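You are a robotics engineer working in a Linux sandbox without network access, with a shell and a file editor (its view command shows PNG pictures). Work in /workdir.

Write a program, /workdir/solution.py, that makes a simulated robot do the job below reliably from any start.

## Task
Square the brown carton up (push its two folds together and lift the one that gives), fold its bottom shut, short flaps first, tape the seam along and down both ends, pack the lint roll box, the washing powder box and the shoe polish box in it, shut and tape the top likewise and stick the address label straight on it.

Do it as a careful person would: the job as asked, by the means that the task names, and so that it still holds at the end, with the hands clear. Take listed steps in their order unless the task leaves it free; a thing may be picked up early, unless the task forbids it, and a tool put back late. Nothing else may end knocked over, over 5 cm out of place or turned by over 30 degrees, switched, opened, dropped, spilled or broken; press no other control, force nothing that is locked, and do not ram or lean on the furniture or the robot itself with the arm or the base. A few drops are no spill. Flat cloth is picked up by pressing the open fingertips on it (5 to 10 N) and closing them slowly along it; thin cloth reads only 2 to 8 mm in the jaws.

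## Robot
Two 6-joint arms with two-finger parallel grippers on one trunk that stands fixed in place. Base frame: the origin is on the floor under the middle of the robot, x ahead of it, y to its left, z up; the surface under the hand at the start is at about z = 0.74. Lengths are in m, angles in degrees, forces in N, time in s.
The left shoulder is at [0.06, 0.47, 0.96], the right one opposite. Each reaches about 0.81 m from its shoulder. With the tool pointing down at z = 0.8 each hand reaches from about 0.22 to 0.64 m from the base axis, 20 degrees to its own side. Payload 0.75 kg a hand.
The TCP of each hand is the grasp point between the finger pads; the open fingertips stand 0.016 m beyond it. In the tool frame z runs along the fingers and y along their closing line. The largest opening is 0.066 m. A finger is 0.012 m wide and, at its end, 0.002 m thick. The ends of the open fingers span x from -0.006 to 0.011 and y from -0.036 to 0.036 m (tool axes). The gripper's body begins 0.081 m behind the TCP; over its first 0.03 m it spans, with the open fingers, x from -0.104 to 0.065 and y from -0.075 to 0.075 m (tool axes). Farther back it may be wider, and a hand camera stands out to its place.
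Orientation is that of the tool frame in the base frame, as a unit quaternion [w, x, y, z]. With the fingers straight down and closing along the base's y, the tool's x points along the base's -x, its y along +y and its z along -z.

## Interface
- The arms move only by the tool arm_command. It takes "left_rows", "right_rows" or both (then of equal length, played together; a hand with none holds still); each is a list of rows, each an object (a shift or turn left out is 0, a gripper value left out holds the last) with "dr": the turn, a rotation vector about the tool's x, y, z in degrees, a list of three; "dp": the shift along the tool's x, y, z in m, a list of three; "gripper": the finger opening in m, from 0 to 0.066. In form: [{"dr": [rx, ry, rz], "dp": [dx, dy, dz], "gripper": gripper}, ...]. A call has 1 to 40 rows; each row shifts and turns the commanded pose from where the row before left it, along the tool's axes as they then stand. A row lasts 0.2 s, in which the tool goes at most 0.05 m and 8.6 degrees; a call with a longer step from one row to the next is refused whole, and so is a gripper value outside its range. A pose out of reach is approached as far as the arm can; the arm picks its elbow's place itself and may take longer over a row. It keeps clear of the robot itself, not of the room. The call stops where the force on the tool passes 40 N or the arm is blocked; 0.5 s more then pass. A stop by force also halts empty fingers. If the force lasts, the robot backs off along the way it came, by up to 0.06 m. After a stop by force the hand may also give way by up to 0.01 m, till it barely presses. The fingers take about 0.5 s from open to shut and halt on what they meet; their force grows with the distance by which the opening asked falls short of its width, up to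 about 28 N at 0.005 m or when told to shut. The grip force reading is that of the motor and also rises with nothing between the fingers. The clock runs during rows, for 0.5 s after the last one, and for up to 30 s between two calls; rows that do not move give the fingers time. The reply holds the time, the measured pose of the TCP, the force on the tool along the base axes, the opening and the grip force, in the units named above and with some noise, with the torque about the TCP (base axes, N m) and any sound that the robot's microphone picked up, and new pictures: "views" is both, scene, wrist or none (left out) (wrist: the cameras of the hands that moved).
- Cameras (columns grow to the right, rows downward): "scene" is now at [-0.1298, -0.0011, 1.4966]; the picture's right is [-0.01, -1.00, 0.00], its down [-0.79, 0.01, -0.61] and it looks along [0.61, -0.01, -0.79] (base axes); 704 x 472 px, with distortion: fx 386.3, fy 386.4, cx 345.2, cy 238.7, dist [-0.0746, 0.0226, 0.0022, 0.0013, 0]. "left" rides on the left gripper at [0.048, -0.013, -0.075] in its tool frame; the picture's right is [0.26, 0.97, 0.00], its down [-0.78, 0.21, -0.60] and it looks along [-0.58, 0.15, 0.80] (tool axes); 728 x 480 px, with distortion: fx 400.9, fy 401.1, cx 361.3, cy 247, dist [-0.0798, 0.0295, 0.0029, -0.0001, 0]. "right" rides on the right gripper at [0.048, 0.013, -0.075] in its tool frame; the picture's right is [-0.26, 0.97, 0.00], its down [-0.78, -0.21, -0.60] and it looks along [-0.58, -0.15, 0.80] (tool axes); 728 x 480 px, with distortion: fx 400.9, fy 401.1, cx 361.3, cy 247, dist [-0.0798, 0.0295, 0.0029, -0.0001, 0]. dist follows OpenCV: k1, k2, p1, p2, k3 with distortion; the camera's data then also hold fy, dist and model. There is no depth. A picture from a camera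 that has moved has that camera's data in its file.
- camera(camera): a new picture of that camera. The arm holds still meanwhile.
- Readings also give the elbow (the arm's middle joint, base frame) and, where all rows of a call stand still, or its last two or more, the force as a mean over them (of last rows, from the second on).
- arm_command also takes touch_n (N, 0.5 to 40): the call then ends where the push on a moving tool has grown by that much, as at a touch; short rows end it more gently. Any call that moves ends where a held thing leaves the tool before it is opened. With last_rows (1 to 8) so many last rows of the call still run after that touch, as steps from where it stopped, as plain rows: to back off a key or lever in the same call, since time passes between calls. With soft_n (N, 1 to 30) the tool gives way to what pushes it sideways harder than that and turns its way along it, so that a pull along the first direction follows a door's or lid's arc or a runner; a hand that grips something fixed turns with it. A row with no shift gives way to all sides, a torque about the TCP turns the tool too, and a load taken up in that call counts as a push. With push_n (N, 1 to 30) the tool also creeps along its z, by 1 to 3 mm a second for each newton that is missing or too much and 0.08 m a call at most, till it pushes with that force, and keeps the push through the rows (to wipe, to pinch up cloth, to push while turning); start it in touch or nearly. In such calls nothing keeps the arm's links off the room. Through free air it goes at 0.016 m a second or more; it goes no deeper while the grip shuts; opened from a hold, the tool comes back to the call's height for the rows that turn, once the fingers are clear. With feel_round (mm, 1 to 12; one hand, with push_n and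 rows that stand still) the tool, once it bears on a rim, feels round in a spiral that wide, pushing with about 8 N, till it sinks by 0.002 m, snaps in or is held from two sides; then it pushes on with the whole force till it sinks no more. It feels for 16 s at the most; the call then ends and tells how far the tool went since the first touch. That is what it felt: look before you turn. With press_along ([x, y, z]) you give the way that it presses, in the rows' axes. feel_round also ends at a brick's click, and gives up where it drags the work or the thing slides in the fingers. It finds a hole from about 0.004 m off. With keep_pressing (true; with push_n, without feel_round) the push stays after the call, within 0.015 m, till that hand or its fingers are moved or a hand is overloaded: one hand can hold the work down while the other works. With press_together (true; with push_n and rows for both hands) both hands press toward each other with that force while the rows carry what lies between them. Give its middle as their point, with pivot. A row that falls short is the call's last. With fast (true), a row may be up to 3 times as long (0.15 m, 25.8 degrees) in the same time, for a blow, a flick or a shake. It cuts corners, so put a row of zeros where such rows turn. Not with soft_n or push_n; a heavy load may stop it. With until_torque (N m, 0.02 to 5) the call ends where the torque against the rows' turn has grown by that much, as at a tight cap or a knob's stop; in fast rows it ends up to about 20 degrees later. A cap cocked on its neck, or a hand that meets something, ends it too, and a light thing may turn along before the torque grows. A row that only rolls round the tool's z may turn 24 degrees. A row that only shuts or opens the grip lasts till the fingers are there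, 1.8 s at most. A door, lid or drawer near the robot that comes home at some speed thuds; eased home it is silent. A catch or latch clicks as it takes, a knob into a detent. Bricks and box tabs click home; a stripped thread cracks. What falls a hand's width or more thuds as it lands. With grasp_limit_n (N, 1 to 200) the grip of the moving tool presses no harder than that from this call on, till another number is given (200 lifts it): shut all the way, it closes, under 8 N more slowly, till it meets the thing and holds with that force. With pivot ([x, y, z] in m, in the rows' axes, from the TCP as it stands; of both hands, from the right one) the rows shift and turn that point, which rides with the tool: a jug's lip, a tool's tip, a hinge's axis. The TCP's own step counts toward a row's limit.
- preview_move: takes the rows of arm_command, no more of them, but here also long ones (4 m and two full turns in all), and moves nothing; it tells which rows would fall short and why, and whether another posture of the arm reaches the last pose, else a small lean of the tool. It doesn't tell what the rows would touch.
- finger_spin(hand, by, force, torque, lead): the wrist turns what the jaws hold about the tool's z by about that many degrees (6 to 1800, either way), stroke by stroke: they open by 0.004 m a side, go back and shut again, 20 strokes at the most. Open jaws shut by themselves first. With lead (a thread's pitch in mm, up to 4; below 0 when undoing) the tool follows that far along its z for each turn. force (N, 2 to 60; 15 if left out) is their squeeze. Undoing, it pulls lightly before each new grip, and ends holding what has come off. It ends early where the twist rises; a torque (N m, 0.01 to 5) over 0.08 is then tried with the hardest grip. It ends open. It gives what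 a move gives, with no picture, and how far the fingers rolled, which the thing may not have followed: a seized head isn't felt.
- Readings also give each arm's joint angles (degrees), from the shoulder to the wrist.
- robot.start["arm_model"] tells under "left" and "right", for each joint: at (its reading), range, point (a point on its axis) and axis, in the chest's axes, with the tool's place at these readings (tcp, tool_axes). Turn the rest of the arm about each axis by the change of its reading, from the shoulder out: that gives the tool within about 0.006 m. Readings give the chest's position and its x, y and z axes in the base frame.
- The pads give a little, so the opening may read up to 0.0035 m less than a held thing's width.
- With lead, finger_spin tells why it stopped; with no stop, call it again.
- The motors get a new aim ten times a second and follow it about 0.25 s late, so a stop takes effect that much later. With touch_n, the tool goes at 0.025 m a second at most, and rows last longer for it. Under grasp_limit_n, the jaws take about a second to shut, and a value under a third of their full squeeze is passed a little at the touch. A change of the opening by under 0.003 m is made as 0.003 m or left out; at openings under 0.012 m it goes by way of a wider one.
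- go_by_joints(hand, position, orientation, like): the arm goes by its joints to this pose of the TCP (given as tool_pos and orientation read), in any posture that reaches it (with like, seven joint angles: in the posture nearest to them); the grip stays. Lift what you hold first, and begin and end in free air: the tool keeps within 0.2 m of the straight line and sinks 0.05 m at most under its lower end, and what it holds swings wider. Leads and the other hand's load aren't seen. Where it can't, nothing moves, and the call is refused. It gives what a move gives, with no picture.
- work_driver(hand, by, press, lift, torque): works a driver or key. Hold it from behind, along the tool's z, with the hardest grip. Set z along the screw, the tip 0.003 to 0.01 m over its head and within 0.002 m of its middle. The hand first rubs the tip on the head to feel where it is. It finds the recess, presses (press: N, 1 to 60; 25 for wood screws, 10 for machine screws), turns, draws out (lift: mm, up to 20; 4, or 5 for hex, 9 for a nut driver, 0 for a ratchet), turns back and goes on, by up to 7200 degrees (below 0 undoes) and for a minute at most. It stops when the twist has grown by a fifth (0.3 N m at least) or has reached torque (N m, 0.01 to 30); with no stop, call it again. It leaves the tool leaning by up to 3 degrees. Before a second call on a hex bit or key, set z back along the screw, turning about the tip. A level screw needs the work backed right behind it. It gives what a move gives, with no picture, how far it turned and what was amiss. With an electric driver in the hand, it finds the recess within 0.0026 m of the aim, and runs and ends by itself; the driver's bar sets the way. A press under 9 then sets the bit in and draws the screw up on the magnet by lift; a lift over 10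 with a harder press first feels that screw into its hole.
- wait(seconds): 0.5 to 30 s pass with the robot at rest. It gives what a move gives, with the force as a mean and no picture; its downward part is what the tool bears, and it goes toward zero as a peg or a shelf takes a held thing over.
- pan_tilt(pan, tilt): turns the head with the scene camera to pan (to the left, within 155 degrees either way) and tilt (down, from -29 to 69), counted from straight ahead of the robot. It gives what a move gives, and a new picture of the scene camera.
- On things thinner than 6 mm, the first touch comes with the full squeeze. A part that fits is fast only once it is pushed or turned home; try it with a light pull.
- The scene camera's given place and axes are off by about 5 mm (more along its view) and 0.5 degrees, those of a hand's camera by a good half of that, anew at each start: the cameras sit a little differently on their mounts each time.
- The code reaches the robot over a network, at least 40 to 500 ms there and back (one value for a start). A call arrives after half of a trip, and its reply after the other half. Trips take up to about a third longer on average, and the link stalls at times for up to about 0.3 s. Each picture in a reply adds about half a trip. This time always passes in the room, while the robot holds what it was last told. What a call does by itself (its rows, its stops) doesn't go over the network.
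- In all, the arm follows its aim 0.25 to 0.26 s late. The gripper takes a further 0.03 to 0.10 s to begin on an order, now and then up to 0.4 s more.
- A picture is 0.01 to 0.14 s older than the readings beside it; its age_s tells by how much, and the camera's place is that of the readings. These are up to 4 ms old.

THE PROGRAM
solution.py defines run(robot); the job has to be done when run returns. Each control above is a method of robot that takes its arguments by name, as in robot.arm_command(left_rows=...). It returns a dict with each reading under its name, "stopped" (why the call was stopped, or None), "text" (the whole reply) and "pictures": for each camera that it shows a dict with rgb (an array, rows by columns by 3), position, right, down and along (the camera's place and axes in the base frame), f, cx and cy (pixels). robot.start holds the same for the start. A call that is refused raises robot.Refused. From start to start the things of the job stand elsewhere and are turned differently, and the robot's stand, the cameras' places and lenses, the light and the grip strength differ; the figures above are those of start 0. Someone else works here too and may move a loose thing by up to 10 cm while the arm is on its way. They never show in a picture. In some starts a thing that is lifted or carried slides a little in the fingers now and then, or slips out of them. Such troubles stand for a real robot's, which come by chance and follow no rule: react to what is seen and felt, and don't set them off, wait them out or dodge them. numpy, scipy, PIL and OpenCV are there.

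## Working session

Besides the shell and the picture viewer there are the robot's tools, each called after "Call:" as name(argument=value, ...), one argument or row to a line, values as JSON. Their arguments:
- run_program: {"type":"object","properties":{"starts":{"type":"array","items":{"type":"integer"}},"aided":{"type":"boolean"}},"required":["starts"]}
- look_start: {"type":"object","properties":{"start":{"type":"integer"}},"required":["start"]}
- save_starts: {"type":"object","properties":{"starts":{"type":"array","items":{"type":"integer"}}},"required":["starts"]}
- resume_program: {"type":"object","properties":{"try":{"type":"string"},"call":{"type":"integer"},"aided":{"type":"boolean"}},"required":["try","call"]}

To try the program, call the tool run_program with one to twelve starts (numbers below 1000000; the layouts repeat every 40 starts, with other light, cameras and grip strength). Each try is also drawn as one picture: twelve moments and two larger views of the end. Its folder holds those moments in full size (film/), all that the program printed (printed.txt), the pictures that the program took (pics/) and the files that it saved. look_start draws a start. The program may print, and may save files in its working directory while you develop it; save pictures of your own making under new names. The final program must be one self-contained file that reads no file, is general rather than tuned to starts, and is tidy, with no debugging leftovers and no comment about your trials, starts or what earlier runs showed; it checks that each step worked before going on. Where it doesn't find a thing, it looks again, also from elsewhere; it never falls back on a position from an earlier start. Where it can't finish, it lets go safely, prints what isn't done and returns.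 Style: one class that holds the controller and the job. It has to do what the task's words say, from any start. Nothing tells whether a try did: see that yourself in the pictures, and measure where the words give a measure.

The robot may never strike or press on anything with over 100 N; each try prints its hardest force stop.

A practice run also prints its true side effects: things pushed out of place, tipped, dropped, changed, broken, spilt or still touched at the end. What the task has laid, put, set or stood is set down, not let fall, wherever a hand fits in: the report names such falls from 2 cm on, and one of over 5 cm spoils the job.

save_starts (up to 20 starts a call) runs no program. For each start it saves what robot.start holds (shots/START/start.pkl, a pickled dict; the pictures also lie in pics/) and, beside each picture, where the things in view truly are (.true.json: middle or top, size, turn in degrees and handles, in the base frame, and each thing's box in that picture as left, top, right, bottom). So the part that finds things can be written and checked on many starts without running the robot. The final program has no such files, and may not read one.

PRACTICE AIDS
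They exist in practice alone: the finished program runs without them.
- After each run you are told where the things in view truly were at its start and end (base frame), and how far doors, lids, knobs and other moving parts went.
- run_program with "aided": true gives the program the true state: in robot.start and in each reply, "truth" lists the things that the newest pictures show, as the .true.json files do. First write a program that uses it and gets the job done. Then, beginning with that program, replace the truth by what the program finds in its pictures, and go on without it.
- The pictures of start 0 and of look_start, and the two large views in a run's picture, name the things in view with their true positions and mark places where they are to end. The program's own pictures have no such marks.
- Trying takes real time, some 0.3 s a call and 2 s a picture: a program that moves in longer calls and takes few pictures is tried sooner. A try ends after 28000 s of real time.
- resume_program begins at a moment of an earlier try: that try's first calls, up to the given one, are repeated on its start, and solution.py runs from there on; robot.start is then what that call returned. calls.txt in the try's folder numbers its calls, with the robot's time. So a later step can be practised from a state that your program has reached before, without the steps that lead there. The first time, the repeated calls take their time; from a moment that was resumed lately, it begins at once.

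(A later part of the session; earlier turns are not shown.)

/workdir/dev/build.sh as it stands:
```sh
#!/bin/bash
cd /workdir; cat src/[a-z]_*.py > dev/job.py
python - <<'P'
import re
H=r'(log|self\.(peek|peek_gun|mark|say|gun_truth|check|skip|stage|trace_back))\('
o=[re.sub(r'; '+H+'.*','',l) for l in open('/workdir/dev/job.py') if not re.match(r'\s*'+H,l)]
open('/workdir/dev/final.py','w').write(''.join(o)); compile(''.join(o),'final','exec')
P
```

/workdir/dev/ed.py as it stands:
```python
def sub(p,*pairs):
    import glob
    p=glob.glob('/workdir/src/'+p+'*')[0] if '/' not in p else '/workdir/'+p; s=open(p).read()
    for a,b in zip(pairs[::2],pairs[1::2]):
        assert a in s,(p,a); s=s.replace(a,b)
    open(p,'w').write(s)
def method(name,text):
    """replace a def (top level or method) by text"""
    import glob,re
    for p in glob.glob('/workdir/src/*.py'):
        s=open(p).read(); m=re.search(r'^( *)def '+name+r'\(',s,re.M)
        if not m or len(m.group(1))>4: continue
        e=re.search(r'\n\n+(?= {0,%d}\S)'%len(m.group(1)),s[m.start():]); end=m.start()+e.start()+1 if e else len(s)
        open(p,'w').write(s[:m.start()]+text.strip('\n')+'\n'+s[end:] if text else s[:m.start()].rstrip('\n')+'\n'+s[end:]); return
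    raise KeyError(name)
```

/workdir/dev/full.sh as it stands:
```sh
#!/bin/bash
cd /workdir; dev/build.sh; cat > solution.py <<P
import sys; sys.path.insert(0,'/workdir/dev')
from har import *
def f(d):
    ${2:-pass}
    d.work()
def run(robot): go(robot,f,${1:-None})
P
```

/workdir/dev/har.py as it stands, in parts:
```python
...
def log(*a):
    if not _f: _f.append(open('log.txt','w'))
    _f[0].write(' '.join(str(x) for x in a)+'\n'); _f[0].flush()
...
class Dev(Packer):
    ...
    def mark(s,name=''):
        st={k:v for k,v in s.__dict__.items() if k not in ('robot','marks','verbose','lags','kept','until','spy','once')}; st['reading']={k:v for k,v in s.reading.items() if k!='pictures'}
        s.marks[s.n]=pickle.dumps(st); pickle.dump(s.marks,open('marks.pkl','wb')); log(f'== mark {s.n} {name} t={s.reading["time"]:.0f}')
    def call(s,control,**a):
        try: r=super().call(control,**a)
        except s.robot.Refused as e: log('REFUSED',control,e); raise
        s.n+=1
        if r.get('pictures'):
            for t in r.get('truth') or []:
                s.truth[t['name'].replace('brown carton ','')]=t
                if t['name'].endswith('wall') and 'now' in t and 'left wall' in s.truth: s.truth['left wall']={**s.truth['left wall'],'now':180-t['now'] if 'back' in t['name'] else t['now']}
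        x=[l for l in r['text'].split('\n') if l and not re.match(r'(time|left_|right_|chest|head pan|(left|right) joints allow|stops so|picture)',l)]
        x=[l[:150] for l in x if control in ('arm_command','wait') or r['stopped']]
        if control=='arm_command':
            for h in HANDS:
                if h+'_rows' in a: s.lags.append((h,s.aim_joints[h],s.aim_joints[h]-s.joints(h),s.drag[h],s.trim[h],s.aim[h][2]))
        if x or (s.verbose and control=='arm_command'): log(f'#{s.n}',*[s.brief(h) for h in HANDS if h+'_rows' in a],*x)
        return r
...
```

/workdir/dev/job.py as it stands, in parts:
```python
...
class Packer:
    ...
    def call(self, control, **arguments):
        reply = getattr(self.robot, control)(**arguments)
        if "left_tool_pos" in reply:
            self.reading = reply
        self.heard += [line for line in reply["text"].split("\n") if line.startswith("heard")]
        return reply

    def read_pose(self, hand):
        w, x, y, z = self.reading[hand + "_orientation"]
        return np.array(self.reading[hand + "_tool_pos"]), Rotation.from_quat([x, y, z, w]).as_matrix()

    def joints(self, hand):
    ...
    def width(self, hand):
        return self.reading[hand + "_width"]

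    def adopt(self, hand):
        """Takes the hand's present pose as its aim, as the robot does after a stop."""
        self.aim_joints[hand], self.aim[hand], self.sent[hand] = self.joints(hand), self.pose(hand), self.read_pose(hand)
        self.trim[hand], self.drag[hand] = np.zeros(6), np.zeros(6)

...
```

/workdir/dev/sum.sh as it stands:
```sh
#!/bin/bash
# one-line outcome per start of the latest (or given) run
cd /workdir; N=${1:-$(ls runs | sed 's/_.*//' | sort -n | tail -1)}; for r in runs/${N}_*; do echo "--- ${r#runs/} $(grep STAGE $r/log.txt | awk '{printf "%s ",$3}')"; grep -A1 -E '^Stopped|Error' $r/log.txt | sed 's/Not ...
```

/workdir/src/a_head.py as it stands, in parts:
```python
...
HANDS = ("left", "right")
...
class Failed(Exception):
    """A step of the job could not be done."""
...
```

View /workdir/tmp/m.png

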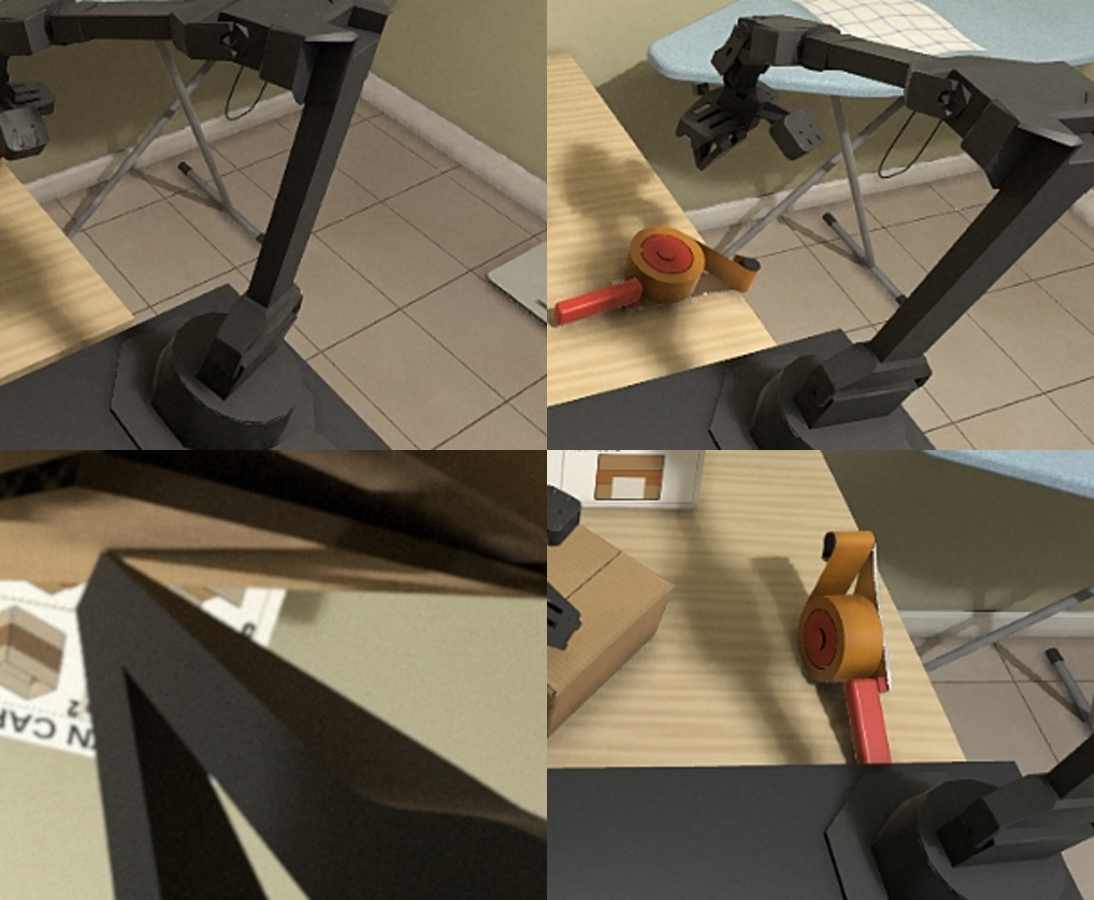

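```bash
cd /workdir && grep -n -A3 "class Failed" src/*.py && python - <<'E'
import sys; sys.path.insert(0,'dev')
from ed import *
sub('d_','''if line.startswith("heard")]
''','''if line.startswith("heard")]
        if self.gun is not None and self.width("right") < 0.012:
            self.gun = None
            for hand in HANDS:
                self.adopt(hand)
            raise GunDropped("the tape gun has slipped from the hand")
''')
s=open('src/a_head.py').read()
import re
m=re.search(r'class Failed.*\n.*\n',s)
s=s[:m.end()]+'\n\nclass GunDropped(Failed):\n    """The tape gun has left the hand."""\n'+s[m.end():]
open('src/a_head.py','w').write(s)
sub('dev/har.py',"        except s.robot.Refused as e: log('REFUSED',control,e); raise\n","        except s.robot.Refused as e: log('REFUSED',control,e); raise\n        except GunDropped: s.n+=1; log('GUN DROPPED',s.heard); s.mark('DROPPED'); raise\n")
E
head -30 src/a_head.py; dev/full.sh None "d.spy=0"
```

```text
src/a_head.py:36:class Failed(Exception):
src/a_head.py-37-    """A step of the job could not be done."""
src/a_head.py-38-
src/a_head.py-39-
"""Erects, packs, tapes and labels a carton with two soft six-joint arms and three cameras."""
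import contextlib
import itertools

import cv2
import numpy as np
from scipy import optimize, sparse
import scipy.sparse.linalg
from scipy.spatial.transform import Rotation

X, Y, Z = np.eye(3)
NONE = np.zeros(3)
HANDS = ("left", "right")
SIDE = {"left": -1, "right": 1}
OTHER = {"left": "right", "right": "left"}
TABLE = 0.742
PLATFORM = np.array([[-0.4, -0.7, 0.833], [0.19, -0.7, 0.833], [0.19, 0.7, 0.833], [-0.4, 0.7, 0.833]])

# The joints: range, stiffness (N m a degree), lag by friction (degrees) and sag under the arm's weight (degrees a N m).
LIMITS = np.array([[-175, 175], [-104, 70], [2, 178], [-175, 175], [-105, 126], [-175, 175]], float)
STIFFNESS = np.array([1.25, 4.6, 4.0, 1.0, 1.6, 0.2])
FRICTION = np.array([0.15, 0.66, 0.42, 0.18, 0.24, 0.19])
SAG = np.array([0.0, 0.13, 0.115, 0.95, 0.45, 1.0])
UPPER_ARM, FOREARM, WRIST = np.array([0.06, 0.0, 0.3]), 0.3, 0.1998
OPEN = 0.066
DOWN = np.diag([-1.0, 1.0, -1.0])
TIP = np.array([0.0025, 0.0, 0.015])
FOLD_TIP = {"left": np.array([0.0025, -0.002, 0.016]), "right": np.array([0.0025, -0.016, 0.016])}
FOLD_OPENING = {"left": 0.0, "right": 0.032}
REST = np.array([-10.0, -20.0, 105.0, 0.0, 85.0, 0.0])
```

Call:
run_program(
  starts=[42,49,72,50,51,52,53,54],
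  aided=true,
)

```text
start 42: the program ran to its end; ended at 472 s after 270 calls; force stops 0; side effects: none; picture: runs/152_start42/film.png
truly, at the start (base frame, m): brown carton middle [0.333, -0.04, 0.742], turned -79.0 degrees; lint roll box middle [0.531, 0.092, 0.763], turned -105.0 degrees; brown carton inside top [0.289, -0.048, 0.818], turned -79.0 degrees; washing powder box middle [0.551, -0.062, 0.76], turned -91.0 degrees; shoe polish box middle [0.542, -0.24, 0.758], turned -143.0 degrees; address label middle [0.355, 0.229, 0.815], turned -69.0 degrees; label feeder middle [0.38, 0.238, 0.777], turned -69.0 degrees; brown carton left wall middle [0.326, -0.006, 0.748], turned to 2.0 degrees (shut 90.0, open 0.0); brown carton left top flap middle [0.41, 0.01, 0.748], turned to 0.0 degrees (shut 90.0, open 0.0); brown carton left bottom flap middle [0.243, -0.021, 0.748], turned to 0.0 degrees (shut 90.0, open 0.0); brown carton front top flap middle [0.42, -0.023, 0.742], turned to 0.0 degrees (shut 90.0, open 0.0); brown carton back wall middle [0.361, -0.187, 0.751], turned to 178.0 degrees (shut 90.0, open 0.0); brown carton back bottom flap middle [0.273, -0.204, 0.751], turned to 0.0 degrees (shut 90.0, open 0.0); brown carton front bottom flap middle [0.245, -0.057, 0.742], turned to 0.0 degrees (shut 90.0, open 0.0); brown carton back top flap middle [0.448, -0.171, 0.751], turned to 0.0 degrees (shut 90.0, open 0.0); red tape gun middle [0.438, -0.385, 0.769], turned -5.0 degrees
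truly, at the end (base frame, m): brown carton middle [0.356, -0.12, 0.742], turned -103.0 degrees; lint roll box middle [0.531, 0.092, 0.763], turned -105.0 degrees; brown carton inside top [0.313, -0.11, 0.818], turned -103.0 degrees; washing powder box middle [0.66, -0.274, 0.782], turned -42.0 degrees; shoe polish box middle [0.589, -0.206, 0.758], turned -147.0 degrees; address label middle [0.355, 0.229, 0.815], turned -69.0 degrees; brown carton left top flap middle [0.45, -0.092, 0.787], turned to 0.0 degrees (shut 90.0, open 0.0); brown carton left wall middle [0.368, -0.072, 0.787], turned to 34.0 degrees (shut 90.0, open 0.0); red tape gun middle [0.438, -0.385, 0.769], turned -5.0 degrees; brown carton back top flap middle [0.414, -0.261, 0.83], turned to 0.0 degrees (shut 90.0, open 0.0); brown carton back wall middle [0.328, -0.241, 0.83], turned to 146.0 degrees (shut 90.0, open 0.0); brown carton left bottom flap middle [0.285, -0.053, 0.787], turned to 0.0 degrees (shut 90.0, open 0.0); brown carton front top flap middle [0.443, -0.14, 0.742], turned to 0.2 degrees (shut 90.0, open 0.0); label feeder middle [0.38, 0.238, 0.777], turned -69.0 degrees; brown carton back bottom flap middle [0.241, -0.22, 0.83], turned to 0.0 degrees (shut 90.0, open 0.0); brown carton right bottom flap middle [0.234, -0.269, 0.784], turned to 0.0 degrees (shut 90.0, open 0.0)
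truly, parts that move: brown carton left wall turns from 90 (shut) to 0 (open) degrees: 2 at the start, 2 to 95 on the way, 34 at the end; brown carton left top flap turns from 90 (shut) to 0 (open) degrees: 0 at the start, 0 to 0 on the way, 0 at the end; brown carton left bottom flap turns from 90 (shut) to 0 (open) degrees: 0 at the start, 0 to 0 on the way, 0 at the end; brown carton front top flap turns from 90 (shut) to 0 (open) degrees: 0 at the start, 0 to 0.2 on the way, 0.2 at the end; brown carton back wall turns from 90 (shut) to 0 (open) degrees: 178 at the start, 85 to 178 on the way, 146 at the end; brown carton back bottom flap turns from 90 (shut) to 0 (open) degrees: 0 at the start, 0 to 0 on the way, 0 at the end; brown carton front bottom flap turns from 90 (shut) to 0 (open) degrees: 0 at the start, 0 to 0.1 on the way, 0.1 at the end; brown carton back top flap turns from 90 (shut) to 0 (open) degrees: 0 at the start, 0 to 0 on the way, 0 at the end

start 49: the program ran to its end; ended at 394 s after 194 calls; force stops 0; side effects: none; picture: runs/152_start49/film.png
truly, at the start (base frame, m): brown carton middle [0.32, 0.053, 0.742], turned -113.0 degrees; lint roll box middle [0.545, 0.121, 0.763], turned 88.0 degrees; brown carton inside top [0.279, 0.071, 0.818], turned -113.0 degrees; washing powder box middle [0.552, 0.036, 0.76], turned 70.0 degrees; shoe polish box middle [0.512, -0.14, 0.758], turned -145.0 degrees; address label middle [0.483, 0.277, 0.815], turned -64.0 degrees; label feeder middle [0.507, 0.289, 0.777], turned -64.0 degrees; brown carton back top flap middle [0.344, -0.119, 0.751], turned to 0.0 degrees (shut 90.0, open 0.0); brown carton back wall middle [0.262, -0.085, 0.751], turned to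 178.0 degrees (shut 90.0, open 0.0); brown carton front top flap middle [0.402, 0.019, 0.742], turned to 0.0 degrees (shut 90.0, open 0.0); brown carton left wall middle [0.333, 0.086, 0.748], turned to 2.0 degrees (shut 90.0, open 0.0); brown carton left top flap middle [0.412, 0.053, 0.748], turned to 0.0 degrees (shut 90.0, open 0.0); brown carton back bottom flap middle [0.18, -0.05, 0.751], turned to 0.0 degrees (shut 90.0, open 0.0); brown carton left bottom flap middle [0.255, 0.119, 0.748], turned to 0.0 degrees (shut 90.0, open 0.0); brown carton front bottom flap middle [0.238, 0.088, 0.742], turned to 0.0 degrees (shut 90.0, open 0.0); twin castor middle [0.455, 0.533, 0.784], turned -90.0 degrees
truly, at the end (base frame, m): brown carton middle [0.326, 0.013, 0.742], turned -94.0 degrees; lint roll box middle [0.545, 0.121, 0.763], turned 88.0 degrees; brown carton inside top [0.282, 0.016, 0.818], turned -94.0 degrees; washing powder box middle [0.552, 0.036, 0.76], turned 70.0 degrees; shoe polish box middle [0.599, -0.125, 0.758], turned -143.0 degrees; address label middle [0.483, 0.277, 0.815], turned -64.0 degrees; twin castor middle [0.455, 0.533, 0.784], turned -90.0 degrees; twin castor middle [0.455, 0.609, 0.784], turned -90.0 degrees; twin castor middle [0.535, 0.533, 0.784], turned -90.0 degrees; twin castor middle [0.535, 0.609, 0.784], turned -90.0 degrees; castor block middle [0.495, 0.58, 0.753], turned -90.0 degrees; red tape gun middle [0.408, -0.361, 0.769], turned 8.0 degrees; label feeder middle [0.507, 0.289, 0.777], turned -64.0 degrees
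truly, parts that move: brown carton back top flap turns from 90 (shut) to 0 (open) degrees: 0 at the start, 0 to 0.4 on the way, 0.4 at the end; brown carton back wall turns from 90 (shut) to 0 (open) degrees: 178 at the start, 178 to 178 on the way, 178 at the end; brown carton front top flap turns from 90 (shut) to 0 (open) degrees: 0 at the start, 0 to 0 on the way, 0 at the end; brown carton left wall turns from 90 (shut) to 0 (open) degrees: 2 at the start, 2 to 2 on the way, 2 at the end; brown carton left top flap turns from 90 (shut) to 0 (open) degrees: 0 at the start, 0 to 0 on the way, 0 at the end; brown carton back bottom flap turns from 90 (shut) to 0 (open) degrees: 0 at the start, 0 to 0 on the way, 0 at the end; brown carton left bottom flap turns from 90 (shut) to 0 (open) degrees: 0 at the start, 0 to 0 on the way, 0 at the end; brown carton front bottom flap turns from 90 (shut) to 0 (open) degrees: 0 at the start, 0 to 0 on the way, 0 at the end

start 72: the program ran to its end; ended at 1389 s after 705 calls; force stops 3, the hardest at 63 N; side effects: none; picture: runs/152_start72/film.png
truly, at the start (base frame, m): brown carton middle [0.453, -0.081, 0.742], turned -91.0 degrees; lint roll box middle [0.633, -0.08, 0.765], turned 51.0 degrees; brown carton inside top [0.409, -0.08, 0.818], turned -91.0 degrees; washing powder box middle [0.632, -0.195, 0.76], turned -71.0 degrees; shoe polish box middle [0.643, -0.304, 0.758], turned 29.0 degrees; address label middle [0.433, 0.133, 0.815], turned -104.0 degrees; brown carton back bottom flap middle [0.362, -0.229, 0.751], turned to 0.0 degrees (shut 90.0, open 0.0); brown carton back wall middle [0.451, -0.23, 0.751], turned to 178.0 degrees (shut 90.0, open 0.0); brown carton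 front bottom flap middle [0.364, -0.079, 0.742], turned to 0.0 degrees (shut 90.0, open 0.0); brown carton left bottom flap middle [0.369, -0.044, 0.748], turned to 0.0 degrees (shut 90.0, open 0.0); brown carton back top flap middle [0.54, -0.232, 0.751], turned to 0.0 degrees (shut 90.0, open 0.0); brown carton left wall middle [0.454, -0.045, 0.748], turned to 2.0 degrees (shut 90.0, open 0.0); label feeder middle [0.458, 0.127, 0.777], turned -104.0 degrees; brown carton front top flap middle [0.542, -0.082, 0.742], turned to -0.0 degrees (shut 90.0, open 0.0); red tape gun middle [0.429, -0.477, 0.769], turned 17.0 degrees; brown carton left top flap middle [0.539, -0.047, 0.748], turned to 0.0 degrees (shut 90.0, open 0.0)
truly, at the end (base frame, m): brown carton middle [0.401, -0.048, 0.792], turned -91.0 degrees; lint roll box middle [0.347, -0.019, 0.77], turned 89.0 degrees; washing powder box middle [0.345, 0.034, 0.767], turned -89.0 degrees; shoe polish box middle [0.346, -0.07, 0.764], turned 88.0 degrees; address label middle [0.441, 0.143, 0.815], turned -105.0 degrees; red tape gun middle [0.421, -0.486, 0.769], turned 16.0 degrees; twin castor middle [0.555, 0.458, 0.784], turned -90.0 degrees; twin castor middle [0.555, 0.382, 0.784], turned -90.0 degrees; brown carton right top flap middle [0.322, -0.162, 0.877], turned to -0.5 degrees (shut 90.0, open 0.0); twin castor middle [0.635, 0.458, 0.784], turned -90.0 degrees; castor block middle [0.595, 0.43, 0.753], turned -90.0 degrees; twin castor middle [0.635, 0.382, 0.784], turned -90.0 degrees
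truly, parts that move: brown carton back bottom flap turns from 90 (shut) to 0 (open) degrees: 0 at the start, -21.1 to 90.3 on the way, 90 at the end; brown carton back wall turns from 90 (shut) to 0 (open) degrees: 178 at the start, 46.1 to 178 on the way, 92.5 at the end; brown carton front bottom flap turns from 90 (shut) to 0 (open) degrees: 0 at the start, -1.8 to 90.5 on the way, 90 at the end; brown carton left bottom flap turns from 90 (shut) to 0 (open) degrees: 0 at the start, -13.9 to 97.4 on the way, 89.7 at the end; brown carton back top flap turns from 90 (shut) to 0 (open) degrees: 0 at the start, -0.9 to 8.7 on the way, -0.8 at the end; brown carton left wall turns from 90 (shut) to 0 (open) degrees: 2 at the start, 2 to 133.9 on the way, 87.5 at the end; brown carton front top flap turns from 90 (shut) to 0 (open) degrees: -0 at the start, -80.8 to 7 on the way, -40 at the end; brown carton left top flap turns from 90 (shut) to 0 (open) degrees: 0 at the start, -15 to 0.1 on the way, -0.8 at the end

start 50: the program ran to its end; ended at 566 s after 286 calls; force stops 0; side effects: none; picture: runs/152_start50/film.png
truly, at the start (base frame, m): brown carton middle [0.326, -0.072, 0.742], turned -104.0 degrees; lint roll box middle [0.51, 0.05, 0.763], turned -106.0 degrees; brown carton inside top [0.283, -0.062, 0.818], turned -104.0 degrees; washing powder box middle [0.553, -0.218, 0.76], turned 90.0 degrees; shoe polish box middle [0.576, -0.126, 0.758], turned 1.0 degrees; address label middle [0.465, 0.208, 0.815], turned -94.0 degrees; brown carton back top flap middle [0.378, -0.239, 0.751], turned to 0.0 degrees (shut 90.0, open 0.0); red tape gun middle [0.42, -0.368, 0.769], turned 5.0 degrees; brown carton back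 wall middle [0.291, -0.218, 0.751], turned to 178.0 degrees (shut 90.0, open 0.0); brown carton back bottom flap middle [0.205, -0.197, 0.751], turned to 0.0 degrees (shut 90.0, open 0.0); brown carton front top flap middle [0.413, -0.093, 0.742], turned to 0.0 degrees (shut 90.0, open 0.0); brown carton left top flap middle [0.417, -0.058, 0.748], turned to 0.0 degrees (shut 90.0, open 0.0); brown carton left wall middle [0.334, -0.038, 0.748], turned to 2.0 degrees (shut 90.0, open 0.0); brown carton left bottom flap middle [0.252, -0.018, 0.748], turned to 0.0 degrees (shut 90.0, open 0.0); label feeder middle [0.491, 0.206, 0.777], turned -94.0 degrees; brown carton front bottom flap middle [0.24, -0.051, 0.742], turned to 0.0 degrees (shut 90.0, open 0.0)
truly, at the end (base frame, m): brown carton middle [0.339, -0.087, 0.742], turned -90.0 degrees; lint roll box middle [0.641, 0.142, 0.763], turned -110.0 degrees; brown carton inside top [0.294, -0.086, 0.819], turned -90.0 degrees; washing powder box middle [0.581, -0.26, 0.76], turned -40.0 degrees; shoe polish box middle [0.576, -0.126, 0.758], turned 1.0 degrees; address label middle [0.465, 0.208, 0.815], turned -94.0 degrees; twin castor middle [0.455, 0.509, 0.784], turned -90.0 degrees; twin castor middle [0.455, 0.432, 0.784], turned -90.0 degrees; twin castor middle [0.535, 0.508, 0.784], turned -90.0 degrees; twin castor middle [0.535, 0.432, 0.784], turned -90.0 degrees; red tape gun middle [0.42, -0.368, 0.769], turned 5.0 degrees; castor block middle [0.495, 0.48, 0.753], turned -90.0 degrees; brown carton back wall middle [0.338, -0.221, 0.812], turned to 153.8 degrees (shut 90.0, open 0.0); brown carton right top flap middle [0.423, -0.265, 0.777], turned to 1.2 degrees (shut 90.0, open 0.0);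 brown carton right bottom flap middle [0.253, -0.264, 0.775], turned to 0.1 degrees (shut 90.0, open 0.0); brown carton back top flap middle [0.427, -0.222, 0.813], turned to 0.0 degrees (shut 90.0, open 0.0)
truly, parts that move: brown carton back top flap turns from 90 (shut) to 0 (open) degrees: 0 at the start, 0 to 0 on the way, 0 at the end; brown carton back wall turns from 90 (shut) to 0 (open) degrees: 178 at the start, 147.2 to 178 on the way, 153.8 at the end; brown carton back bottom flap turns from 90 (shut) to 0 (open) degrees: 0 at the start, 0 to 0 on the way, 0 at the end; brown carton front top flap turns from 90 (shut) to 0 (open) degrees: 0 at the start, 0 to 0.2 on the way, 0.2 at the end; brown carton left top flap turns from 90 (shut) to 0 (open) degrees: 0 at the start, 0 to 0.1 on the way, 0.1 at the end; brown carton left wall turns from 90 (shut) to 0 (open) degrees: 2 at the start, 2 to 32.9 on the way, 26.2 at the end; brown carton left bottom flap turns from 90 (shut) to 0 (open) degrees: 0 at the start, 0 to 0.1 on the way, 0.1 at the end; brown carton front bottom flap turns from 90 (shut) to 0 (open) degrees: 0 at the start, 0 to 0.5 on the way, 0.5 at the end

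start 51: the program ran to its end; ended at 949 s after 507 calls; force stops 0; side effects: none; picture: runs/152_start51/film.png
truly, at the start (base frame, m): brown carton middle [0.385, 0.077, 0.742], turned -99.0 degrees; lint roll box middle [0.61, 0.091, 0.763], turned 134.0 degrees; brown carton inside top [0.341, 0.084, 0.818], turned -99.0 degrees; washing powder box middle [0.5, 0.282, 0.76], turned -92.0 degrees; shoe polish box middle [0.57, -0.087, 0.758], turned -52.0 degrees; address label middle [0.6, 0.289, 0.815], turned -94.0 degrees; brown carton back bottom flap middle [0.273, -0.056, 0.751], turned to 0.0 degrees (shut 90.0, open 0.0); brown carton back wall middle [0.36, -0.071, 0.751], turned to 178.0 degrees (shut 90.0, open 0.0); brown carton back top flap middle [0.448, -0.086, 0.751], turned to 0.0 degrees (shut 90.0, open 0.0); brown carton front bottom flap middle [0.298, 0.091, 0.742], turned to 0.0 degrees (shut 90.0, open 0.0); brown carton left bottom flap middle [0.307, 0.125, 0.748], turned to 0.0 degrees (shut 90.0, open 0.0); brown carton left wall middle [0.391, 0.111, 0.748], turned to 2.0 degrees (shut 90.0, open 0.0); brown carton front top flap middle [0.473, 0.062, 0.742], turned to 0.0 degrees (shut 90.0, open 0.0); label feeder middle [0.626, 0.287, 0.777], turned -94.0 degrees; brown carton left top flap middle [0.475, 0.097, 0.748], turned to 0.0 degrees (shut 90.0, open 0.0); twin castor middle [0.555, 0.532, 0.784], turned -90.0 degrees
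truly, at the end (base frame, m): brown carton middle [0.429, 0.019, 0.792], turned -89.0 degrees; lint roll box middle [0.61, 0.091, 0.763], turned 134.0 degrees; brown carton inside top [0.353, 0.017, 0.748], turned -89.0 degrees; washing powder box middle [0.374, 0.1, 0.767], turned -87.0 degrees; shoe polish box middle [0.379, 0.049, 0.765], turned -89.0 degrees; address label middle [0.6, 0.289, 0.815], turned -94.0 degrees; twin castor middle [0.555, 0.532, 0.784], turned -90.0 degrees; twin castor middle [0.555, 0.608, 0.784], turned -90.0 degrees; red tape gun middle [0.52, -0.358, 0.769], turned -5.0 degrees; twin castor middle [0.635, 0.532, 0.784], turned -90.0 degrees; twin castor middle [0.635, 0.608, 0.784], turned -90.0 degrees; castor block middle [0.595, 0.58, 0.753], turned -90.0 degrees
truly, parts that move: brown carton back bottom flap turns from 90 (shut) to 0 (open) degrees: 0 at the start, -8.9 to 90.3 on the way, 90.2 at the end; brown carton back wall turns from 90 (shut) to 0 (open) degrees: 178 at the start, 45 to 178 on the way, 91.6 at the end; brown carton back top flap turns from 90 (shut) to 0 (open) degrees: 0 at the start, -0.7 to 8.6 on the way, 0.2 at the end; brown carton front bottom flap turns from 90 (shut) to 0 (open) degrees: 0 at the start, 0 to 90.8 on the way, 90.2 at the end; brown carton left bottom flap turns from 90 (shut) to 0 (open) degrees: 0 at the start, -13.8 to 103.3 on the way, 89.9 at the end; brown carton left wall turns from 90 (shut) to 0 (open) degrees: 2 at the start, 2 to 135 on the way, 88.4 at the end; brown carton front top flap turns from 90 (shut) to 0 (open) degrees: 0 at the start, -87.3 to 5 on the way, -43.8 at the end; brown carton left top flap turns from 90 (shut) to 0 (open) degrees: 0 at the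 start, 0 to 0 on the way, -0 at the end

start 52: the program ran to its end; ended at 677 s after 309 calls; force stops 0; side effects: none; picture: runs/152_start52/film.png
truly, at the start (base frame, m): lint roll box middle [0.571, 0.127, 0.763], turned -180.0 degrees; brown carton inside top [0.319, 0.12, 0.818], turned -86.0 degrees; washing powder box middle [0.596, -0.016, 0.76], turned -50.0 degrees; shoe polish box middle [0.501, -0.204, 0.758], turned -110.0 degrees; address label middle [0.523, 0.283, 0.815], turned -98.0 degrees; brown carton left wall middle [0.361, 0.158, 0.748], turned to 2.0 degrees (shut 90.0, open 0.0); brown carton left top flap middle [0.446, 0.163, 0.748], turned to 0.0 degrees (shut 90.0, open 0.0); brown carton left bottom flap middle [0.276, 0.152, 0.748], turned to 0.0 degrees (shut 90.0, open 0.0); brown carton back bottom flap middle [0.285, -0.033, 0.751], turned to 0.0 degrees (shut 90.0, open 0.0); brown carton front top flap middle [0.452, 0.129, 0.742], turned to 0.0 degrees (shut 90.0, open 0.0); brown carton front bottom flap middle [0.275, 0.117, 0.742], turned to 0.0 degrees (shut 90.0, open 0.0); label feeder middle [0.548, 0.28, 0.777], turned -98.0 degrees; brown carton back wall middle [0.373, -0.027, 0.751], turned to 178.0 degrees (shut 90.0, open 0.0); brown carton back top flap middle [0.462, -0.021, 0.751], turned to 0.0 degrees (shut 90.0, open 0.0); twin castor middle [0.505, 0.532, 0.784], turned -90.0 degrees
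truly, at the end (base frame, m): brown carton middle [0.337, -0.166, 0.866], turned -40.0 degrees; lint roll box middle [0.571, 0.127, 0.763], turned -180.0 degrees; brown carton inside top [0.386, -0.107, 0.911], turned -40.0 degrees; washing powder box middle [0.596, -0.016, 0.76], turned -50.0 degrees; shoe polish box middle [0.597, -0.217, 0.758], turned 143.0 degrees; address label middle [0.523, 0.283, 0.815], turned -98.0 degrees; twin castor middle [0.505, 0.532, 0.784], turned -90.0 degrees; twin castor middle [0.505, 0.608, 0.784], turned -90.0 degrees; twin castor middle [0.585, 0.532, 0.784], turned -90.0 degrees; red tape gun middle [0.51, -0.405, 0.769], turned 11.0 degrees; twin castor middle [0.585, 0.608, 0.784], turned -90.0 degrees; castor block middle [0.545, 0.58, 0.753], turned -90.0 degrees; brown carton right bottom flap middle [0.444, -0.155, 0.907], turned to 99.5 degrees (shut 90.0, open 0.0); brown carton front bottom flap middle [0.362, -0.137, 0.917], turned to 90.3 degrees (shut 90.0, open 0.0); brown carton right wall middle [0.472, -0.179, 0.866], turned to 89.7 degrees (shut 90.0, open 0.0)
truly, parts that move: brown carton left wall turns from 90 (shut) to 0 (open) degrees: 2 at the start, 2 to 135 on the way, 89.7 at the end; brown carton left top flap turns from 90 (shut) to 0 (open) degrees: 0 at the start, 0 to 0 on the way, 0 at the end; brown carton left bottom flap turns from 90 (shut) to 0 (open) degrees: 0 at the start, -13.6 to 100.1 on the way, 90 at the end; brown carton back bottom flap turns from 90 (shut) to 0 (open) degrees: 0 at the start, -10.1 to 90.3 on the way, 90.3 at the end; brown carton front top flap turns from 90 (shut) to 0 (open) degrees: 0 at the start, -1.4 to 2.2 on the way, -0.1 at the end; brown carton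 front bottom flap turns from 90 (shut) to 0 (open) degrees: 0 at the start, 0 to 90.9 on the way, 90.3 at the end; brown carton back wall turns from 90 (shut) to 0 (open) degrees: 178 at the start, 45 to 178 on the way, 90.3 at the end; brown carton back top flap turns from 90 (shut) to 0 (open) degrees: 0 at the start, -0.7 to 2.9 on the way, 0.3 at the end

start 53: the program ran to its end; ended at 1097 s after 500 calls; force stops 0; side effects: none; picture: runs/152_start53/film.png
truly, at the start (base frame, m): brown carton middle [0.359, -0.023, 0.742], turned -100.0 degrees; lint roll box middle [0.593, 0.09, 0.763], turned -173.0 degrees; brown carton inside top [0.315, -0.015, 0.818], turned -100.0 degrees; washing powder box middle [0.559, -0.048, 0.76], turned -112.0 degrees; shoe polish box middle [0.521, -0.241, 0.758], turned 17.0 degrees; address label middle [0.481, 0.233, 0.815], turned -77.0 degrees; brown carton back wall middle [0.332, -0.17, 0.751], turned to 178.0 degrees (shut 90.0, open 0.0); brown carton back top flap middle [0.42, -0.186, 0.751], turned to 0.0 degrees (shut 90.0, open 0.0); brown carton back bottom flap middle [0.245, -0.155, 0.751], turned to 0.0 degrees (shut 90.0, open 0.0); brown carton front top flap middle [0.446, -0.038, 0.742], turned to 0.0 degrees (shut 90.0, open 0.0); brown carton left top flap middle [0.449, -0.003, 0.748], turned to 0.0 degrees (shut 90.0, open 0.0); brown carton left wall middle [0.365, 0.012, 0.748], turned to 2.0 degrees (shut 90.0, open 0.0); red tape gun middle [0.363, -0.408, 0.769], turned 6.0 degrees; brown carton left bottom flap middle [0.281, 0.027, 0.748], turned to 0.0 degrees (shut 90.0, open 0.0); brown carton front bottom flap middle [0.271, -0.007, 0.742], turned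 to 0.0 degrees (shut 90.0, open 0.0); label feeder middle [0.506, 0.239, 0.777], turned -77.0 degrees
truly, at the end (base frame, m): brown carton middle [0.42, -0.006, 0.792], turned -90.0 degrees; lint roll box middle [0.365, 0.081, 0.771], turned -91.0 degrees; brown carton inside top [0.344, -0.006, 0.748], turned -90.0 degrees; washing powder box middle [0.356, 0.199, 0.76], turned -119.0 degrees; shoe polish box middle [0.578, -0.28, 0.758], turned -41.0 degrees; address label middle [0.481, 0.233, 0.815], turned -77.0 degrees; twin castor middle [0.505, 0.482, 0.784], turned -90.0 degrees; twin castor middle [0.505, 0.558, 0.784], turned -90.0 degrees; red tape gun middle [0.36, -0.415, 0.769], turned 4.0 degrees; twin castor middle [0.585, 0.482, 0.784], turned -90.0 degrees; twin castor middle [0.585, 0.558, 0.784], turned -90.0 degrees; castor block middle [0.545, 0.53, 0.753], turned -90.0 degrees
truly, parts that move: brown carton back wall turns from 90 (shut) to 0 (open) degrees: 178 at the start, 45 to 178 on the way, 89.9 at the end; brown carton back top flap turns from 90 (shut) to 0 (open) degrees: 0 at the start, -1.8 to 4 on the way, 0.2 at the end; brown carton back bottom flap turns from 90 (shut) to 0 (open) degrees: 0 at the start, -9.9 to 90.3 on the way, 90.2 at the end; brown carton front top flap turns from 90 (shut) to 0 (open) degrees: 0 at the start, -87.7 to 3.6 on the way, -44.7 at the end; brown carton left top flap turns from 90 (shut) to 0 (open) degrees: 0 at the start, -14.9 to 0 on the way, -0.9 at the end; brown carton left wall turns from 90 (shut) to 0 (open) degrees: 2 at the start, 2 to 135 on the way, 90.1 at the end; brown carton left bottom flap turns from 90 (shut) to 0 (open) degrees: 0 at the start, -14.2 to 101.1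 on the way, 89.8 at the end; brown carton front bottom flap turns from 90 (shut) to 0 (open) degrees: 0 at the start, -1.8 to 90.6 on the way, 90.1 at the end

start 54: the program ran to its end; ended at 488 s after 294 calls; force stops 4, the hardest at 43 N; side effects: none; picture: runs/152_start54/film.png
truly, at the start (base frame, m): brown carton middle [0.355, -0.045, 0.742], turned -90.0 degrees; lint roll box middle [0.613, 0.039, 0.763], turned -170.0 degrees; brown carton inside top [0.31, -0.045, 0.818], turned -90.0 degrees; washing powder box middle [0.528, -0.092, 0.76], turned 0.0 degrees; shoe polish box middle [0.525, -0.308, 0.758], turned -160.0 degrees; address label middle [0.5, 0.17, 0.815], turned -90.0 degrees; brown carton back wall middle [0.355, -0.195, 0.751], turned to 178.0 degrees (shut 90.0, open 0.0); brown carton back top flap middle [0.444, -0.195, 0.751], turned to 0.0 degrees (shut 90.0, open 0.0); brown carton left wall middle [0.355, -0.01, 0.748], turned to 2.0 degrees (shut 90.0, open 0.0); brown carton left bottom flap middle [0.27, -0.01, 0.748], turned to 0.0 degrees (shut 90.0, open 0.0); brown carton back bottom flap middle [0.266, -0.195, 0.751], turned to 0.0 degrees (shut 90.0, open 0.0); brown carton left top flap middle [0.44, -0.01, 0.748], turned to 0.0 degrees (shut 90.0, open 0.0); label feeder middle [0.526, 0.17, 0.777], turned -90.0 degrees; brown carton front bottom flap middle [0.266, -0.045, 0.742], turned to 0.0 degrees (shut 90.0, open 0.0); brown carton front top flap middle [0.444, -0.045, 0.742], turned to 0.0 degrees (shut 90.0, open 0.0); red tape gun middle [0.394, -0.453, 0.769], turned 5.0 degrees
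truly, at the end (base frame, m): brown carton middle [0.363, -0.123, 0.742], turned -82.0 degrees; lint roll box middle [0.613, 0.039, 0.763], turned -170.0 degrees; brown carton inside top [0.319, -0.13, 0.818], turned -82.0 degrees; washing powder box middle [0.612, -0.138, 0.76], turned -68.0 degrees; shoe polish box middle [0.534, -0.32, 0.758], turned 137.0 degrees; address label middle [0.5, 0.17, 0.815], turned -90.0 degrees; red tape gun middle [0.394, -0.453, 0.769], turned 5.0 degrees; twin castor middle [0.505, 0.508, 0.784], turned -90.0 degrees; twin castor middle [0.505, 0.432, 0.784], turned -90.0 degrees; brown carton back bottom flap middle [0.293, -0.257, 0.833], turned to 0.0 degrees (shut 90.0, open 0.0); brown carton right bottom flap middle [0.304, -0.306, 0.786], turned to 0.0 degrees (shut 90.0, open 0.0); brown carton back wall middle [0.381, -0.244, 0.833], turned to 144.5 degrees (shut 90.0, open 0.0); brown carton right wall middle [0.388, -0.294, 0.786], turned to 35.5 degrees (shut 90.0, open 0.0); twin castor middle [0.585, 0.508, 0.784], turned -90.0 degrees; twin castor middle [0.585, 0.432, 0.784], turned -90.0 degrees; castor block middle [0.545, 0.48, 0.753], turned -90.0 degrees
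truly, parts that move: brown carton back wall turns from 90 (shut) to 0 (open) degrees: 178 at the start, 85.3 to 178 on the way, 144.5 at the end; brown carton back top flap turns from 90 (shut) to 0 (open) degrees: 0 at the start, 0 to 0 on the way, 0 at the end; brown carton left wall turns from 90 (shut) to 0 (open) degrees: 2 at the start, 2 to 94.7 on the way, 35.5 at the end; brown carton left bottom flap turns from 90 (shut) to 0 (open) degrees: 0 at the start, 0 to 0.1 on the way, 0.1 at the end; brown carton back bottom flap turns from 90 (shut) to 0 (open) degrees: 0 at the start, 0 to 0 on the way, 0 at the end; brown carton left top flap turns from 90 (shut) to 0 (open) degrees: 0 at the start, 0 to 0 on the way, 0 at the end; brown carton front bottom flap turns from 90 (shut) to 0 (open) degrees: 0 at the start, 0 to 0.1 on the way, 0.1 at the end; brown carton front top flap turns from 90 (shut) to 0 (open) degrees: 0 at the start, 0 to 0.2 on the way, 0.1 at the end
```

```bash
cd /workdir && dev/sum.sh
```

```text
--- 152_start42 86 214 
ValueError: cannot reshape array of size 0 into shape (0,newaxis,2)

--- 152_start49 86 
Stopped: the flat carton doesn't get to a free place. 
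make_room < square_up < work
== mark 194 FAILED t=393
--- 152_start50 86 
Stopped: the carton doesn't stay square. 
square_up < work
== mark 286 FAILED t=565
--- 152_start51 86 132 147 248 314 384 
Stopped: the boxes can't be packed. 
pack < fill < work
tape [1. 1. 1. 1.]
== mark 507 FAILED t=949
--- 152_start52 86 148 162 249 
Stopped: the tape gun has slipped from the hand. 
call < call < play < move < go < put_gun_back < tape < work
== mark 302 FAILED t=658
--- 152_start53 86 133 147 240 301 424 
Stopped: the lint roll box doesn't lie flat in the carton. 
close_ranks < pack_box < advance < pack < fill < work
tape [1. 1. 1. 1.]
== mark 499 FAILED t=1096
--- 152_start54 86 
Stopped: the carton doesn't stay square. 
square_up < work
== mark 294 FAILED t=488
--- 152_start72 86 196 212 307 369 427 
Stopped: the boxes can't be packed. 
pack < fill < work
tape [1. 1. 1. 1.]
== mark 703 FAILED t=1389
```

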